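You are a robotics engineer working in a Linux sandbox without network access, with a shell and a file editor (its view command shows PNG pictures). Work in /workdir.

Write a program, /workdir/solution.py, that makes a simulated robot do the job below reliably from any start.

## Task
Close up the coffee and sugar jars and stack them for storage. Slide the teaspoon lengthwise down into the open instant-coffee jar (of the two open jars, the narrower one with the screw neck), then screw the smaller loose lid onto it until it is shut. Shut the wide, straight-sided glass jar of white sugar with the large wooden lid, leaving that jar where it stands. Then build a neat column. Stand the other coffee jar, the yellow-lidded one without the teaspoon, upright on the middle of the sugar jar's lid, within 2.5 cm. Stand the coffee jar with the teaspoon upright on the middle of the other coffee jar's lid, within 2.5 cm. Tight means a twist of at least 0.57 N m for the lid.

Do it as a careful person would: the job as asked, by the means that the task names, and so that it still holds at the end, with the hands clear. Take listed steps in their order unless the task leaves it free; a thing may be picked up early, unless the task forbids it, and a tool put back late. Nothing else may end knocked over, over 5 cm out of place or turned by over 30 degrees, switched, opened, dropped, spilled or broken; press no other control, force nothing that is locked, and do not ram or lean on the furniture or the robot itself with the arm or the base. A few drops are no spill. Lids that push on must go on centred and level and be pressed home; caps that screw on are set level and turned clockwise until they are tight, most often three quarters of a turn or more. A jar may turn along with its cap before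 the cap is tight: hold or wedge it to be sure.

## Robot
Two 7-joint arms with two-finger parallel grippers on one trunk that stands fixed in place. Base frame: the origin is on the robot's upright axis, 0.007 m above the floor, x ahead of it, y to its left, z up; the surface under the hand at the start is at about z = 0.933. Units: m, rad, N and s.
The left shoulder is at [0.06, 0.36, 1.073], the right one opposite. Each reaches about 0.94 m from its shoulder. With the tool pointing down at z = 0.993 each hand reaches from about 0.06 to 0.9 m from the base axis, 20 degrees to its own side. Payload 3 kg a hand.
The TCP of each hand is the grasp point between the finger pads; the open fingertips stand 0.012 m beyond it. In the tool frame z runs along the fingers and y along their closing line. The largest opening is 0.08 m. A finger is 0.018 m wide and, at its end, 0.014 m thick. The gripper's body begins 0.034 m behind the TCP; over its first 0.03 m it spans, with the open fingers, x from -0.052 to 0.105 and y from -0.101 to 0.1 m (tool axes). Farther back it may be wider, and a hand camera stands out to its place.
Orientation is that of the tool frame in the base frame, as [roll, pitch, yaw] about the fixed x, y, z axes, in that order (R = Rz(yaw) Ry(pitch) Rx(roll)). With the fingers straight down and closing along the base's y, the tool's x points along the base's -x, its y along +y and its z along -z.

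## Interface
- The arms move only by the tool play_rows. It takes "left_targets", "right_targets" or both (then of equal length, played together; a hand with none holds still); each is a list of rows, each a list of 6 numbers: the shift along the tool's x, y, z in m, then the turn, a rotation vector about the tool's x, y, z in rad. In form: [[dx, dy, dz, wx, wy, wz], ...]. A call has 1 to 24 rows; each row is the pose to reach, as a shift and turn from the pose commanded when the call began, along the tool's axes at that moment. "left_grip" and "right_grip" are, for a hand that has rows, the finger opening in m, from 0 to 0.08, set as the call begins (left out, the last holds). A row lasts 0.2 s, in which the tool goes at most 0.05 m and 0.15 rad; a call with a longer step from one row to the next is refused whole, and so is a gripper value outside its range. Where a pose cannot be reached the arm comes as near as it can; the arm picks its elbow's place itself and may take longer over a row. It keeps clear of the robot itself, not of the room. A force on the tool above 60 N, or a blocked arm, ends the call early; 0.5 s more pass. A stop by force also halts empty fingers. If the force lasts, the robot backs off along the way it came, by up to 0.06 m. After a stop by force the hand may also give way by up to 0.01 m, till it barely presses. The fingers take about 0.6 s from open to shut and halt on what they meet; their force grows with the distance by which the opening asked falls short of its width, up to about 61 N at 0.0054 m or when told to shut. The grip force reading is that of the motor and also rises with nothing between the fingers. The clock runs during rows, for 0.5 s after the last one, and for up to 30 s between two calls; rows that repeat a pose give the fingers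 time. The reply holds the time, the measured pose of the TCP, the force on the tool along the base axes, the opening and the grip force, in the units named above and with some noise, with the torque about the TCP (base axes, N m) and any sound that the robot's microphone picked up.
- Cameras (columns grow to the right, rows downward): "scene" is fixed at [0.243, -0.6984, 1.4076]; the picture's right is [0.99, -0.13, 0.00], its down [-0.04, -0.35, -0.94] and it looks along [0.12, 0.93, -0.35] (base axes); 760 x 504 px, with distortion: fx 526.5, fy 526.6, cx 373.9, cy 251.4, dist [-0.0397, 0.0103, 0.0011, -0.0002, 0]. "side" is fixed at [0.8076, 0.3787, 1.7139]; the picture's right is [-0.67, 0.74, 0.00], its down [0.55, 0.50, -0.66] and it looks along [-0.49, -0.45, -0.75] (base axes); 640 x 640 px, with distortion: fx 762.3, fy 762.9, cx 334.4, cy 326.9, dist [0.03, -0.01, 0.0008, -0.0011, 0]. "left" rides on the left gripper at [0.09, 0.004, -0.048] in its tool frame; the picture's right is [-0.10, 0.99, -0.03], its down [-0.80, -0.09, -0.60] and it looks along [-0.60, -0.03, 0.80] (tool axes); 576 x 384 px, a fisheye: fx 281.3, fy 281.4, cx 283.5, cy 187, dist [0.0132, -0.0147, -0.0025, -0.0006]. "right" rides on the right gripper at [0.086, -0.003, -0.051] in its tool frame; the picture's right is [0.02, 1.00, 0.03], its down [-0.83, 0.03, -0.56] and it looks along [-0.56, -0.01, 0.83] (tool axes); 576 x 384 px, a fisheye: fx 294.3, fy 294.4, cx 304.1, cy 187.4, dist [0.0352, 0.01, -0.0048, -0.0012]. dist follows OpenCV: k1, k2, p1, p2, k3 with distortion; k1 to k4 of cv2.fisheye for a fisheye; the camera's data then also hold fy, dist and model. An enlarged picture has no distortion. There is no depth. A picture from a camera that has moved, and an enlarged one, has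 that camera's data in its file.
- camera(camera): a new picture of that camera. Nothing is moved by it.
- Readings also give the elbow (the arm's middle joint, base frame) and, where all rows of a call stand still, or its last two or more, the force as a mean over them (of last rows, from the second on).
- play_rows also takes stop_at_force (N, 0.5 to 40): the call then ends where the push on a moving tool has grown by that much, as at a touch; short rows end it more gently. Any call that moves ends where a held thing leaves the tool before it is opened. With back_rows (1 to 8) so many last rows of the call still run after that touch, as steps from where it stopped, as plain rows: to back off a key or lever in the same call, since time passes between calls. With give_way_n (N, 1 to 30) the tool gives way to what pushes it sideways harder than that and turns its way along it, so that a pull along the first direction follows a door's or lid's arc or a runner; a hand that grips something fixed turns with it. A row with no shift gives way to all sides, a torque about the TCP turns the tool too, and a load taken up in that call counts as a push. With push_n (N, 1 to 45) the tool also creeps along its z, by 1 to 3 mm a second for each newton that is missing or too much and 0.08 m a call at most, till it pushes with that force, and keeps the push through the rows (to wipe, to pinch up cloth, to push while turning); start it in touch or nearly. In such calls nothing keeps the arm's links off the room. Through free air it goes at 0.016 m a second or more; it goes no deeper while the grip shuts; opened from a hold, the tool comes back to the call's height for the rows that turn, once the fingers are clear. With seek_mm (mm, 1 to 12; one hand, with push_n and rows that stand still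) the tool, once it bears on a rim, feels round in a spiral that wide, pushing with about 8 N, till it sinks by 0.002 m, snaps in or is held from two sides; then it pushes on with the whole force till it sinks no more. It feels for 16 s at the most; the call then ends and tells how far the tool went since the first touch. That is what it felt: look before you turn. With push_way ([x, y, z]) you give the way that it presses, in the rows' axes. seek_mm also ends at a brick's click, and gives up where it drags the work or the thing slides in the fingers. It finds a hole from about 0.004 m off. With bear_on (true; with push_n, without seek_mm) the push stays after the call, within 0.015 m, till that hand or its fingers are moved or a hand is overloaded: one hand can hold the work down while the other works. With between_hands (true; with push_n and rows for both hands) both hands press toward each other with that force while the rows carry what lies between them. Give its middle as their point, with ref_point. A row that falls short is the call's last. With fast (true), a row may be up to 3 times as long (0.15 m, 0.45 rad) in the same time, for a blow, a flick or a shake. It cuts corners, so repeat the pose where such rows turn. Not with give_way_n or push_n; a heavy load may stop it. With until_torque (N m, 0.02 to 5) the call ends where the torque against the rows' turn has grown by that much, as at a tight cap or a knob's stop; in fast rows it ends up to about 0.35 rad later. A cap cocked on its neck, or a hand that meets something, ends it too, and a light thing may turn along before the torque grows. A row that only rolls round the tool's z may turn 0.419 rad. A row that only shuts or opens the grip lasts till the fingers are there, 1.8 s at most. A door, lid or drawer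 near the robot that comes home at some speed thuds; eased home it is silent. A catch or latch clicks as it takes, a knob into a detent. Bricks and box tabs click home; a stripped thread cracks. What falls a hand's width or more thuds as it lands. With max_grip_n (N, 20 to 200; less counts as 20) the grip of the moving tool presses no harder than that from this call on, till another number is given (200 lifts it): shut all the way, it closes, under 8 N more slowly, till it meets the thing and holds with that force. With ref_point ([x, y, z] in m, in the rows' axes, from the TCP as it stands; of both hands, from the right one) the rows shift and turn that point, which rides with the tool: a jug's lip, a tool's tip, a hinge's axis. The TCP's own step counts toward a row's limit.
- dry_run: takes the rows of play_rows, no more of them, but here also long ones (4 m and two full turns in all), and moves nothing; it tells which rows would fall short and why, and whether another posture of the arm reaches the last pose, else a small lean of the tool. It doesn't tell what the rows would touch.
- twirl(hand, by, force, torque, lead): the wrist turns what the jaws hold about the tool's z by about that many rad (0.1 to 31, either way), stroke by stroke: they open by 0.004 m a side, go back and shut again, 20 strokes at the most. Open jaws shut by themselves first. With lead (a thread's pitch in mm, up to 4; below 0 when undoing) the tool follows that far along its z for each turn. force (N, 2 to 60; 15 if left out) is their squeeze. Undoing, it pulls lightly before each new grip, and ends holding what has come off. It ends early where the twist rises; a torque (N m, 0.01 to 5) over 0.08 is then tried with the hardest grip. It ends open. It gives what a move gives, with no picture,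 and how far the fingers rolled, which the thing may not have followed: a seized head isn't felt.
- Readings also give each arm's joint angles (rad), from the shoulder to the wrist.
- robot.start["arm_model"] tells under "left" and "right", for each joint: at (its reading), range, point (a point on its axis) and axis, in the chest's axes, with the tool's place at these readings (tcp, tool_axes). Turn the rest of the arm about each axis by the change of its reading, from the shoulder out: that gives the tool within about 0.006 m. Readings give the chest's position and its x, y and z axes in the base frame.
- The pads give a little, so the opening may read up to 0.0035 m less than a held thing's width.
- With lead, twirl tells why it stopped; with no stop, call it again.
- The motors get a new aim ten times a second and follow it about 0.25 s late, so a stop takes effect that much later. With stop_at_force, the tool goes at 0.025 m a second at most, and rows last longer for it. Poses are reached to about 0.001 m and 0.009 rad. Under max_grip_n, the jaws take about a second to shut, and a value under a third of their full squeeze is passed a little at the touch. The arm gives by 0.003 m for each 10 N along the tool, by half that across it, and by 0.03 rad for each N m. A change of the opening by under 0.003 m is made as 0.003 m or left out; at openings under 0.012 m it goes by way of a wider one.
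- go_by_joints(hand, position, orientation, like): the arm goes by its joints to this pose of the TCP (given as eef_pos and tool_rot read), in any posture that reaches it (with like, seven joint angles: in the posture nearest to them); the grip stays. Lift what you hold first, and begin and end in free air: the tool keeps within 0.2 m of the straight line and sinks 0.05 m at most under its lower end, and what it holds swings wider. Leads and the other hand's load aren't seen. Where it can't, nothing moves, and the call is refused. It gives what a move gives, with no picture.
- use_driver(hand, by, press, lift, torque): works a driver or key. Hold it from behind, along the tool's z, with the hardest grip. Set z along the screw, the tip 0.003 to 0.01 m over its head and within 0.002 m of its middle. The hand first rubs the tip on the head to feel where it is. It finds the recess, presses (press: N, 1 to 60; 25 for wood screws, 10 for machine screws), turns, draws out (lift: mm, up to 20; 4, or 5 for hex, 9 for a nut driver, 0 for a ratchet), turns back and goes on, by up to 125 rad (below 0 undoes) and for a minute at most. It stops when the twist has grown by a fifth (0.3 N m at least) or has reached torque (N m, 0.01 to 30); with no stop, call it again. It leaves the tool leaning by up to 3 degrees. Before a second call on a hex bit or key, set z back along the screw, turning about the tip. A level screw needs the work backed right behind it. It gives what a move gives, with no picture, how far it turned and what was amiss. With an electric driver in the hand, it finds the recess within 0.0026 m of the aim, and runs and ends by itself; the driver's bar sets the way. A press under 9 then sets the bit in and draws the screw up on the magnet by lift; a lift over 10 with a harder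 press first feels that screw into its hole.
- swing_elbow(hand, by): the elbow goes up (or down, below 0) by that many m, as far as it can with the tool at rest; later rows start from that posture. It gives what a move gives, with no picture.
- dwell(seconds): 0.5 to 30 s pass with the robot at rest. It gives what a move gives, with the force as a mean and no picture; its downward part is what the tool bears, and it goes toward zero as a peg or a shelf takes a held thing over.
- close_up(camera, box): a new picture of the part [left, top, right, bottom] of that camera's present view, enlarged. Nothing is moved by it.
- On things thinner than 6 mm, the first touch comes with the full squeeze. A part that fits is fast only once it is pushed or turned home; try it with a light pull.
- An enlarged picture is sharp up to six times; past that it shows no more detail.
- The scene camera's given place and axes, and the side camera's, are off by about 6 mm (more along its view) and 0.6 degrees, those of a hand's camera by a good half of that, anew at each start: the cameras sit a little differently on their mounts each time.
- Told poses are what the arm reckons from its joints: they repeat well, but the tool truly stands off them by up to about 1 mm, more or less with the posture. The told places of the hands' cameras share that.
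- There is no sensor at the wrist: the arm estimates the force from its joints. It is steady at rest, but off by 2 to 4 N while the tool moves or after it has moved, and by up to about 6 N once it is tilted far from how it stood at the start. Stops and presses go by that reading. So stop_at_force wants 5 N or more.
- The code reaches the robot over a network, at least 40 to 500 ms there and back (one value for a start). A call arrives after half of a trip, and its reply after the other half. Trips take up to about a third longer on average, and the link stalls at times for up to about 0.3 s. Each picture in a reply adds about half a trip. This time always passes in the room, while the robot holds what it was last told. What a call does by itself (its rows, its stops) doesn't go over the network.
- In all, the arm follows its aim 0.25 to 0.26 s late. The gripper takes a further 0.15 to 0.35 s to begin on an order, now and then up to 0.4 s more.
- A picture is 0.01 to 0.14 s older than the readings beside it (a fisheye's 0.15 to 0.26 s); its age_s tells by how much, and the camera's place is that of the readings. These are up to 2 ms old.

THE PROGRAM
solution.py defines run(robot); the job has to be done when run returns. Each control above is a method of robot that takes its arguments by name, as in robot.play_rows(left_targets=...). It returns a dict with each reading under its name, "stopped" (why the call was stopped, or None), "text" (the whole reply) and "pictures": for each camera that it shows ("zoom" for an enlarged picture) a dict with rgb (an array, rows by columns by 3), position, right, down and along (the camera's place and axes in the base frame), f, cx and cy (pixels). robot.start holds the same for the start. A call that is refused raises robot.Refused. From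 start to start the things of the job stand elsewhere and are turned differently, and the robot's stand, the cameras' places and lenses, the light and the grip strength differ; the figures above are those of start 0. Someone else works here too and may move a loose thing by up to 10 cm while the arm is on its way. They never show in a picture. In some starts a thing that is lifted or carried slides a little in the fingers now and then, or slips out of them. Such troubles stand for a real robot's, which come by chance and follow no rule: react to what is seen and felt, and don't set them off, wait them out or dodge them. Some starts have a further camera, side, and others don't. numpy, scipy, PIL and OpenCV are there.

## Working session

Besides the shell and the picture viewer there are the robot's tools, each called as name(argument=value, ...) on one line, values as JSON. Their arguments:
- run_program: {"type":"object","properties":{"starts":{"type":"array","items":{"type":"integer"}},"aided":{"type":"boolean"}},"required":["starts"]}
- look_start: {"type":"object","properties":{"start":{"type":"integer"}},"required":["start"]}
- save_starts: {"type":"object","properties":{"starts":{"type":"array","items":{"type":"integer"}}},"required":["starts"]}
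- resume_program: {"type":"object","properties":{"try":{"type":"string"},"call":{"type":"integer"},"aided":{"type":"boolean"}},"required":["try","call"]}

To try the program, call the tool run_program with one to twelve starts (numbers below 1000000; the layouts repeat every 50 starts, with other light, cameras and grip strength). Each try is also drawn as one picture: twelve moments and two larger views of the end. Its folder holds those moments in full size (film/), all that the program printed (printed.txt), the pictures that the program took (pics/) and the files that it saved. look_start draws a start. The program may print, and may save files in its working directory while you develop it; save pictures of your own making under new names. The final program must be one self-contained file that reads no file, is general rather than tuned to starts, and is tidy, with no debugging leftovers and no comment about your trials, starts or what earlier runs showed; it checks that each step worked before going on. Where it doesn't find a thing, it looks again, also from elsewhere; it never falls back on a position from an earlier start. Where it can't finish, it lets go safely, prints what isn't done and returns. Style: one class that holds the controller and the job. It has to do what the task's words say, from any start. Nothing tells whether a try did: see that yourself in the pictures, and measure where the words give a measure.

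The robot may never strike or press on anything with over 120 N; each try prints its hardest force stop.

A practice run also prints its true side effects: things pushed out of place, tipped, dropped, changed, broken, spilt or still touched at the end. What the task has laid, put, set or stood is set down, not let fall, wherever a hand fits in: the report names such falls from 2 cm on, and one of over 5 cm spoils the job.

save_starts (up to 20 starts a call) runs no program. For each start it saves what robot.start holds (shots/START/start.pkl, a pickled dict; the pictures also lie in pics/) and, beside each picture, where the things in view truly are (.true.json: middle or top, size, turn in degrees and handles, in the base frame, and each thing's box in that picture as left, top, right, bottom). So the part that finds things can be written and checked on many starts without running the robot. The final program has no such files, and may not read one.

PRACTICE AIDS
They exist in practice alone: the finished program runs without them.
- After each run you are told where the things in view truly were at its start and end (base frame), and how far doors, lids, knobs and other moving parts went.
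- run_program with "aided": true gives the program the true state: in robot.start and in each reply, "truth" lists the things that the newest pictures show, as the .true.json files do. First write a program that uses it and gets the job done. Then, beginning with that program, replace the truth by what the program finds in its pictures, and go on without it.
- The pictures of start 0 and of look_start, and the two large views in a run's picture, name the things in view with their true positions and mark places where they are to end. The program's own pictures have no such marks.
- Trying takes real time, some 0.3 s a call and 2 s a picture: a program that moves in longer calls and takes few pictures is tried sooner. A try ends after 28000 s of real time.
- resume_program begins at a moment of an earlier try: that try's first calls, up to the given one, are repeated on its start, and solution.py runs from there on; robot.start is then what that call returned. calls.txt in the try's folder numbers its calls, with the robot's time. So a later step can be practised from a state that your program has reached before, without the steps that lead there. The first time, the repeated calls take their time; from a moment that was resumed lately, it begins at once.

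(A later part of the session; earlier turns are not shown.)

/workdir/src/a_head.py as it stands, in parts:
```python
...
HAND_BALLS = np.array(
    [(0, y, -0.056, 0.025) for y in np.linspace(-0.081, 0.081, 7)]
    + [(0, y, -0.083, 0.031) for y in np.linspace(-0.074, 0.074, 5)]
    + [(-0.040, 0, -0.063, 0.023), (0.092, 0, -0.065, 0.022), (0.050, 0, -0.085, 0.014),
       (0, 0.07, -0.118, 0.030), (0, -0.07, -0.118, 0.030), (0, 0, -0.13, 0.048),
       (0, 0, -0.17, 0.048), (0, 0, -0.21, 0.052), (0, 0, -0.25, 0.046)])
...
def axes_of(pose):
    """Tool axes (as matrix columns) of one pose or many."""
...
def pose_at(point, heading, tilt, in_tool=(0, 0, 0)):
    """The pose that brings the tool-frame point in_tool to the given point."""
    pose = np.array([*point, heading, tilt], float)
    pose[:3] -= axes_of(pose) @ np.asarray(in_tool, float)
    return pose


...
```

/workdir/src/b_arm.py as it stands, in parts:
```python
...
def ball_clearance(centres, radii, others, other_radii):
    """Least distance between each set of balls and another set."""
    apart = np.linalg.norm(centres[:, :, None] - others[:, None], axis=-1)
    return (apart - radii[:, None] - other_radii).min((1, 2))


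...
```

```bash
cd /workdir && cat dev/p4.py dev/p5.py dev/t_job.py; ls runs | head -50; ls view | head -50
```

```text
def run(robot):
    global ARM
    np.set_printoptions(suppress=True)
    ARM=robot.start['arm_model']
    j=Job(robot); T=0.937; rad=np.radians
    lid=np.array([0.323,-0.188]); sugar=np.array([0.546,-0.233]); jar=np.array([0.374,0.085])
    # spoon
    h='right'; sp=np.array([0.31,-0.087]); yaw=rad(-22); t=rad(45)
    h='left'
    j.fly('right',[0.38,-0.42,1.38,np.pi,0])
    end=sp-0.07*compass(yaw)
    g=pose_at([*(end+0.014*compass(yaw)),T],yaw,t,(-0.009,0,0.012))
    for hh in HANDS: print(hh,[first_posture(j.arms[hh],np.array([g]),sw) for sw in (0,)])
    j.fly('left',[0.38,0.1,1.38,np.pi,0])
    def pair(c,z,phi,out,t=rad(45),gap=0.045):
        d=np.sqrt(0.05**2-(gap/2)**2)+out
        return {'left':pose_at([*(c-d*compass(phi)),z],phi,t,(0.009,0,0.012)),'right':pose_at([*(c+d*compass(phi)),z],phi+np.pi,t,(0.009,0,0.012))}
    phi=rad(-65)
    P=pair(lid,T+0.33,phi,0.05)
    for h in HANDS: j.fly(h,P[h])
    j.move(pair(lid,T+0.1,phi,0.012),grips=0.045); j.show('hover',*HANDS)
    j.move(pair(lid,T+0.019,phi,0.012),0.08); j.show('down',*HANDS)
    for out in (0.003,0.001,-0.001,-0.003,-0.005):
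        j.move(pair(lid,T+0.019,phi,out),0.02); j.show(f'in{out}',*HANDS); j.truth('lid',0.1)
    j.move(pair(lid,T+0.06,phi,out),0.05); j.show('lift',*HANDS); j.truth('lid',0.1)
    j.move(pair(lid,T+0.24,phi,out),0.1); j.show('lift',*HANDS); j.truth('lid',0.1)
    robot.camera(camera='left'); robot.camera(camera='right')
    j.move(pair(sugar,T+0.24,phi,out),0.1); j.show('over',*HANDS); j.truth('lid',0.1)
    j.move(pair(sugar,T+0.195,phi,out),0.05); j.show('over',*HANDS); j.truth('lid',0.1)
    robot.camera(camera='left'); robot.camera(camera='side')
    for z in (0.183,0.18,0.177,0.174,0.171,0.169):
        j.move(pair(sugar,T+z,phi,out),0.02); j.show(f'z{z}',*HANDS); j.truth('lid',0.1)
    j.move(pair(sugar,T+z,phi,0.02),0.03); j.show('off',*HANDS); j.truth('lid',0.1); j.truth('glass')
    j.move(pair(sugar,T+0.33,phi,0.05))
    j.fly('left',[0.38,0.4,1.38,np.pi,0])
    h='right'
    j.fly(h,[*sugar,T+0.3,np.pi,0])
    j.move({h:[*sugar,T+0.21,np.pi,0]},grips=0.04)
    j.move({h:[*sugar,T+0.17,np.pi,0]},0.02,stop_at_force=6); j.show('touch',h); j.truth('lid',0.1)
    for f in (10,25,45):
        j.call('play_rows',right_targets=[[0]*6]*8,push_n=f); j.show(f'push{f}',h); j.truth('lid',0.1)
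    j.call('dwell',seconds=1); j.show('dwell',h)
    j.move({h:[*sugar,T+0.25,np.pi,0]}); j.show('up',h); j.truth('lid',0.1); j.truth('glass')
def run(robot):
    global ARM
    np.set_printoptions(suppress=True)
    ARM=robot.start['arm_model']
    j=Job(robot); rad=np.radians
    th=[t for t in robot.start['truth'] if 'centre' in t]
    S=lambda: [t for t in j.now['truth'] if t['name']=='teaspoon'][0]
    T=S()['foot_top_z'][0]
    jar=np.array([t for t in robot.start['truth'] if 'top' in t and t['name']=='coffee jar'][0]['top'][:2])
    cap=np.array([t for t in th if t['name']=='lid' and t['size'][0]<0.08 and t['centre'][2]<1][0]['centre'][:2])
    h='left'; t=rad(47)
    j.fly('right',[0.38,-0.42,1.38,np.pi,0])
    def G():
        sp=np.array(S()['centre'][:2]); yaw=rad(S()['yaw'])
        return pose_at([*(sp-0.058*compass(yaw)),T],yaw,t,(-0.009,0,0.012))
    g=G()
    j.fly(h,raised(g,0.3))
    j.move({h:raised(g,0.08)},grips=0.035); j.truth('teaspoon')
    g=G()
    j.move({h:raised(g,0.02)}); j.truth('teaspoon')
    j.move({h:raised(g,-0.01)},0.02,stop_at_force=5); j.show('touch',h); print(g)
    j.move({h:raised(j.aim[h],0.0007)},0.02); j.show('up',h)
    j.grip(h,0.0,max_grip_n=30); j.show('grip',h); j.truth('teaspoon')
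    g=j.aim[h].copy()
    j.move({h:raised(g,0.05)},0.1); j.show('lift',h); j.truth('teaspoon'); robot.camera(camera=h)
    j.move({h:raised(g,0.34)}); j.truth('teaspoon')
    hd=rad(40); t2=t-np.pi/2
    c=jar+0.008*compass(hd)
    j.move({h:[*c,T+0.34,hd,t2]}); j.show('over',h); j.truth('teaspoon'); robot.camera(camera=h)
    j.move({h:[*c,T+0.19,hd,t2]},0.1); j.show('in',h); j.truth('teaspoon'); robot.camera(camera=h)
    c=jar-0.002*compass(hd)
    j.move({h:[*c,T+0.175,hd,t2+rad(14)]},0.05); j.show('in',h); j.truth('teaspoon')
    j.move({h:[*c,T+0.13,hd,t2+rad(14)]},0.02,stop_at_force=5); j.show('in',h); j.truth('teaspoon'); j.truth('coffee'); robot.camera(camera=h)
    j.grip(h,float(j.reading(h,'finger_gap'))+0.004); j.show('open',h); j.truth('teaspoon'); j.truth('coffee')
    j.move({h:raised(j.aim[h],0.15)},0.1); j.truth('teaspoon'); j.truth('coffee'); robot.camera(camera=h)
    j.fly(h,[*cap,T+0.3,np.pi,0])
    j.move({h:[*cap,T+0.019,np.pi,0]},grips=0.08)
    j.grip(h,0.0,max_grip_n=200); j.show('grip',h)
    j.move({h:[*cap,T+0.24,np.pi,0]})
    hd=np.pi+0.7
    j.move({h:[*jar,T+0.24,hd,0]})
    j.move({h:[*jar,T+0.195,hd,0]})
    j.move({h:[*jar,T+0.15,hd,0]},0.02,stop_at_force=5); j.show('touch',h); j.truth('lid',0.066)
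    z=j.aim[h][2]-0.003
    for k in range(1,6):
        j.move({h:[*jar,z-0.0006*k,hd-k,0]}); j.show('turn',h); j.truth('lid',0.066); j.truth('coffee')
    j.move({h:[*jar,T+0.40,hd-5,0]},0.1); j.show('lift',h); j.truth('coffee')
    c=np.array([0.42,0.05]); hd=np.pi
    j.move({h:[*c,T+0.40,hd-2,0]}); j.move({h:[*c,T+0.40,hd,0]}); j.show('there',h); j.truth('coffee'); j.truth('lid',0.066)
    w=pose_at([*c,T+0.40-0.088],-np.pi/2,-np.pi/2,(0,0,0.007))
    j.fly('right',backed(w,0.14))
    j.move({'right':w},0.08,grips=0.08); j.show('waist',*HANDS); j.truth('coffee'); robot.camera(camera='right'); robot.camera(camera='side')
    j.grip('right',0.0); j.show('waist',*HANDS); j.truth('coffee')
    for k in range(1,14):
        j.move({h:[*c,T+0.40,hd-0.05*k,0]}); j.show('tight',*HANDS); j.truth('lid',0.066); j.truth('coffee')
        if j.reading(h,'torque')[2]>1.2: break
    j.grip('right',0.08); j.show('open',*HANDS)
    j.move({'right':backed(w,0.14)},0.08); j.truth('coffee')

class Job:
    def __init__(self, robot):
        self.robot = robot
        self.now = dict(robot.start)
        chest = np.array(self.now["chest position"])
        self.arms = {h: arm_from(ARM[h], chest) for h in HANDS}
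        self.aim, self.aim_axes = {}, {}
        for hand in HANDS:
            self.resync(hand)
    def reading(self, hand, name):
        return np.array(self.now[f"{hand}_{name}"], float)
    def tool_axes(self, hand):
        return Rotation.from_euler("xyz", self.reading(hand, "tool_rot")).as_matrix()
    def resync(self, hand):
        axes = self.tool_axes(hand)
        self.aim_axes[hand] = axes
        self.aim[hand] = np.r_[self.reading(hand, "eef_pos"), np.arctan2(axes[0, 1], -axes[1, 1]), np.arctan2(axes[2, 0], -axes[2, 2])]
    def call(self, name, **kw):
        reply = getattr(self.robot, name)(**kw)
        self.now.update(reply)
        if 'short' in reply['text'] or 'sound' in reply['text'] or reply['stopped']: print('   !!',name,[l for l in reply['text'].split('\n') if not l.startswith(('left_','right_','chest','head','left joints','right joints'))])
        return reply
    def move(self, goals, speed=0.2, grips=None, **options):
        lines = {}
        for hand, goal in goals.items():
            change = np.asarray(goal, float) - self.aim[hand]
            change[3] = wrap(change[3])
            lines[hand] = (self.aim[hand].copy(), change)
        length = max(max(np.linalg.norm(c[:3]), 0.3 * np.linalg.norm(c[3:])) for _, c in lines.values())
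        count = int(length / (0.2 * speed)) + 1
        steps = np.r_[0.3, 0.7, np.ones(count - 2), 0.7, 0.3] if count > 2 else np.ones(count)
        shares = np.cumsum(steps) / steps.sum()
        for part in np.array_split(shares, -(-len(shares) // 22)):
            args, ends = dict(options), {}
            for hand, (origin, change) in lines.items():
                poses = origin + part[:, None] * change
                axes = self.aim_axes[hand]
                args[f"{hand}_targets"] = np.hstack([(poses[:, :3] - self.aim[hand][:3]) @ axes, Rotation.from_matrix(axes.T @ axes_of(poses)).as_rotvec()]).tolist()
                if grips is not None: args[f"{hand}_grip"] = grips
                ends[hand] = poses[-1]
            reply = self.call("play_rows", **args)
            for hand, end in ends.items():
                self.aim[hand], self.aim_axes[hand] = end, axes_of(end)
                if reply["stopped"]: self.resync(hand)
            if reply["stopped"]: break
        return reply
    def grip(self,hand,gap,**kw):
        return self.call('play_rows',**{hand+'_targets':[[0]*6],hand+'_grip':gap},**kw)
    def fly(self,hand,pose,sw=0):
        q,e=first_posture(self.arms[hand],np.array([pose],float),sw)
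        self.call('go_by_joints',hand=hand,position=list(map(float,pose[:3])),orientation=Rotation.from_matrix(axes_of(pose)).as_euler('xyz').tolist(),like=q[0].tolist())
        print('fly',hand,q.round(2),e.round(4),self.reading(hand,'joint angles'))
        self.aim[hand], self.aim_axes[hand] = np.array(pose,float), axes_of(pose)
    def show(self,tag,*hands):
        for h in hands:
            r=self.reading
            print(tag,h[0],self.now['t'],r(h,'eef_pos'),'err',((r(h,'eef_pos')-self.aim[h][:3])*1000).round(1),(Rotation.from_matrix(self.tool_axes(h)@self.aim_axes[h].T).as_rotvec()*1000).round(0),'F',r(h,'contact_force'),'T',r(h,'torque'),'gap',r(h,'finger_gap'),r(h,'finger_force'))
    def truth(self,name,size=None):
        print('      ',[(t['centre'],t['yaw'],t['tilt'],t['foot_top_z']) for t in self.now['truth'] if 'size' in t and 'centre' in t and t['name'].startswith(name) and (size is None or abs(max(t['size'])-size)<0.004)])
003_start0
004_start1
005_start1
006_start1
007_start15
008_start0
008_start7
009_start1
009_start10
009_start11
009_start13
009_start18
009_start20
009_start24
009_start29
009_start3
009_start35
009_start5
009_start9
a.jpg
b.jpg
m_left_0.jpg
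m_scene_0.jpg
m_side_0.jpg
```

View /workdir/start0/pics/000_side.png

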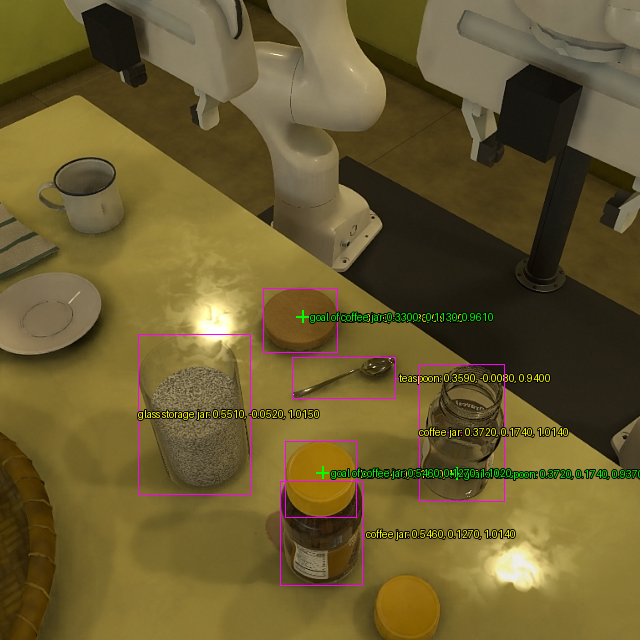

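```bash
cd /workdir && cat runs/009_start24/printed.txt; grep -n -i -B3 -A2 "refus" runs/009_start24/calls.txt | cut -c1-420 | head -30; head -5 runs/009_start24/calls.txt | cut -c1-300
cat > dev/env.py <<'EOF'
import sys,glob,pickle
sys.path.insert(0,'/workdir/dev')
for f in sorted(glob.glob('/workdir/src/*.py')): pass
exec(compile(''.join(open(f).read() for f in sorted(glob.glob('/workdir/src/*.py'))),'/tmp/all_src.py','exec'))
open('/tmp/all_src.py','w').write(''.join(open(f).read() for f in sorted(glob.glob('/workdir/src/*.py'))))
np.set_printoptions(suppress=True,precision=4,linewidth=160)
EOF
cat > /tmp/t1.py <<'EOF'
exec(open('/workdir/dev/env.py').read())
def balls(p): return p[:3]+HAND_BALLS[:,:3]@axes_of(p).T
for flip in (0,1):
  for along in (-0.035,-0.02,-0.005):
    row=[]
    for t in (-30,-15,0,15,30,45):
        t=np.radians(t)
        A=pose_at([along,0,0],flip*np.pi,t,(-np.sign(t)*0.009,0,0.012))
        c=[]
        for B in (pose_at([-0.066,0,0.004],0,np.pi/2),pose_at([-0.066,0,0.004],np.pi,-np.pi/2)):
            c.append(ball_clearance(balls(A)[None],HAND_BALLS[:,3],balls(B)[None],HAND_BALLS[:,3])[0])
        row.append('%4.0f/%4.0f'%tuple(1000*np.array(c)))
    print(flip,along,row)
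EOF
python3 /tmp/t1.py
```

```text
no clear way to look
no clear way to look
cap the left arm did not get there (it found no way there; nothing moved)
15 pictures
1 2.6 s go_by_joints
2 4.2 s go_by_joints
3 5.6 s dwell
4 5.9 s camera
5 9.2 s go_by_joints
0 -0.035 ['  46/  54', '  24/  32', '  15/  16', '  11/   3', ' -25/ -16', ' -59/ -23']
0 -0.02 ['  61/  68', '  39/  45', '  29/  30', '  24/  17', ' -13/  -1', ' -50/ -10']
0 -0.005 ['  76/  81', '  54/  59', '  44/  44', '  37/  31', '   0/  14', ' -36/  -1']
1 -0.035 [' -32/ -32', ' -20/ -34', ' -25/ -12', ' -25/  14', '   8/  41', '  40/  67']
1 -0.02 [' -25/ -26', '  -5/ -32', ' -17/  -8', ' -10/  20', '  22/  50', '  55/  78']
1 -0.005 [' -25/ -25', '   5/ -19', '  -5/   1', '   5/  28', '  36/  60', '  69/  90']
```

```bash
cd /workdir && cat runs/005_start1/printed.txt | cut -c1-250 | sed -n 1,200p | grep -v "^ *\[" | sed -n 1,60p
```

```text
 t 70.7 [0.3502, -0.3999, 1.3504] [-3.14, 0.0, 3.138] F [1.0, 0.5, -0.7] T [-0.13, 0.15, -0.06] gap 0.0801 0.1 q7 -0.122 STOP None {}
 t 74.9 [0.5558, 0.1549, 1.0368] [-3.142, 0.0, 3.138] F [-0.8, 0.8, 0.2] T [-0.17, -0.1, 0.06] gap 0.0801 0.1 q7 0.389 STOP None {}
 t 76.2 [0.5566, 0.1548, 0.9554] [-3.142, 0.0, 3.138] F [-1.4, 1.3, 0.3] T [-0.14, -0.22, 0.04] gap 0.0801 0.0 q7 0.401 STOP None {}
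grip t 78.2 [0.5566, 0.1551, 0.9557] [3.141, 0.0, -3.138] F [-0.9, 1.2, 0.2] T [-0.14, -0.13, 0.06] gap 0.065 43.1 q7 0.408 STOP None {}
 t 80.1 [0.5561, 0.1555, 1.1783] [3.141, 0.0, -3.138] F [0.3, -0.6, -0.3] T [-0.03, 0.01, 0.0] gap 0.065 43.1 q7 0.387 STOP None {}
 t 82.2 [0.3736, 0.0848, 1.1758] [-3.14, -0.002, -2.243] F [-0.5, -0.2, -0.1] T [0.01, -0.09, 0.17] gap 0.065 43.0 q7 1.487 STOP None {}
 t 83.3 [0.3739, 0.0857, 1.1318] [-3.141, -0.002, -2.246] F [-0.8, -0.6, 0.9] T [-0.07, -0.16, 0.19] gap 0.065 42.8 q7 1.48 STOP None {}
touch t 86.3 [0.374, 0.0845, 1.0994] [-3.141, 0.0, -2.246] F [0.1, -0.6, -0.4] T [0.02, -0.09, 0.09] gap 0.0647 43.1 q7 1.482 STOP stopped in row 11 (left hand): the force on the tool changed by as much as was asked; the commanded pose now lies on th
turn t 87.6 [0.3745, 0.0844, 1.099] [-3.14, 0.0, -2.754] F [-2.8, -1.2, 9.4] T [-0.04, -0.04, 0.08] gap 0.0647 42.5 q7 1.004 STOP None {}
turn t 88.9 [0.3747, 0.0844, 1.0988] [-3.138, 0.003, 3.021] F [-0.5, -0.2, 7.4] T [0.04, -0.22, 0.18] gap 0.0647 43.0 q7 0.524 STOP None {}
turn t 90.2 [0.3749, 0.0841, 1.0985] [-3.138, 0.005, 2.515] F [-1.1, -0.7, 9.6] T [0.08, 0.12, 0.03] gap 0.0647 42.7 q7 0.044 STOP None {}
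turn t 91.5 [0.3747, 0.0838, 1.098] [-3.138, 0.005, 2.0] F [-2.5, -0.8, 10.2] T [0.09, 0.01, 0.12] gap 0.0647 42.7 q7 -0.445 STOP None {}
turn t 92.8 [0.3749, 0.084, 1.0977] [-3.138, 0.005, 1.492] F [-1.3, 0.9, 9.3] T [-0.13, 0.07, 0.15] gap 0.0647 42.9 q7 -0.927 STOP None {}
turn t 94.1 [0.3743, 0.0843, 1.0975] [3.14, 0.003, 0.985] F [0.3, 0.1, 11.3] T [0.24, 0.5, 0.04] gap 0.0647 43.0 q7 -1.407 STOP None {}
turn t 95.4 [0.3748, 0.0841, 1.0973] [-3.142, 0.004, 0.47] F [0.4, -1.1, 11.3] T [0.18, 0.1, 0.17] gap 0.0647 42.6 q7 -1.895 STOP None {}
turn t 96.7 [0.3747, 0.0846, 1.097] [3.14, 0.002, -0.04] F [-0.6, 0.2, 10.1] T [0.22, -0.08, 0.12] gap 0.0647 42.3 q7 -2.374 STOP None {}
turn t 98.1 [0.3748, 0.0845, 1.0966] [-3.14, 0.0, -0.548] F [-2.7, 0.1, 11.3] T [0.19, -0.15, 0.08] gap 0.0647 42.0 q7 -2.852 STOP None {}
open t 99.8 [0.375, 0.0842, 1.0966] [-3.138, 0.0, -0.551] F [-0.4, -0.4, 0.1] T [-0.03, -0.15, 0.04] gap 0.0798 0.1 q7 -2.854 STOP None {}
back t 104.1 [0.3743, 0.0853, 1.0917] [-3.14, -0.003, -2.236] F [-0.7, 0.6, 1.0] T [-0.15, -0.09, 0.08] gap 0.0798 0.1 q7 1.468 STOP None {}
grip t 106.0 [0.3744, 0.085, 1.0917] [3.141, -0.004, -2.241] F [-0.2, 0.4, 1.0] T [-0.14, -0.06, 0.1] gap 0.0641 43.3 q7 1.464 STOP None {}
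turn10 t 109.5 [0.375, 0.0843, 1.0919] [3.14, -0.002, -2.734] F [-1.7, -2.1, 8.8] T [0.27, 0.08, 0.14] gap 0.0641 42.6 q7 1.004 STOP None {}
turn10 t 113.0 [0.3747, 0.0844, 1.0918] [3.142, 0.002, 3.04] F [-2.3, -0.3, 11.0] T [0.13, 0.06, 0.15] gap 0.0641 43.2 q7 0.525 STOP None {}
turn10 t 116.5 [0.375, 0.0842, 1.0917] [3.138, 0.005, 2.543] F [-0.4, -0.4, 10.5] T [0.06, -0.02, 0.12] gap 0.0641 42.7 q7 0.059 STOP None {}
turn20 t 120.0 [0.3753, 0.0835, 1.0914] [3.138, 0.007, 2.046] F [-1.8, -0.2, 20.9] T [0.15, -0.17, 0.18] gap 0.0641 42.5 q7 -0.414 STOP None {}
turn20 t 123.5 [0.3757, 0.0836, 1.0913] [3.135, 0.009, 1.546] F [-1.3, 0.4, 19.9] T [0.09, 0.01, 0.24] gap 0.0641 42.4 q7 -0.89 STOP None {}
turn30 t 127.0 [0.3759, 0.0828, 1.091] [3.129, 0.009, 1.049] F [0.1, 0.5, 31.1] T [-0.19, -0.02, 0.29] gap 0.0641 42.6 q7 -1.363 STOP None {}
turn30 t 130.5 [0.3757, 0.0832, 1.0909] [3.126, 0.005, 0.551] F [-3.3, -1.4, 29.7] T [0.09, 0.23, 0.24] gap 0.0641 43.1 q7 -1.838 STOP None {}
turn40 t 134.0 [0.3767, 0.0821, 1.0906] [3.126, -0.005, 0.052] F [-0.4, -0.4, 38.5] T [0.09, 0.34, 0.24] gap 0.0641 42.5 q7 -2.309 STOP None {}
turn40 t 137.5 [0.3764, 0.0823, 1.0901] [3.129, -0.014, -0.45] F [-2.7, 0.5, 40.5] T [0.13, 0.01, 0.22] gap 0.0641 42.9 q7 -2.786 STOP None {}
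```

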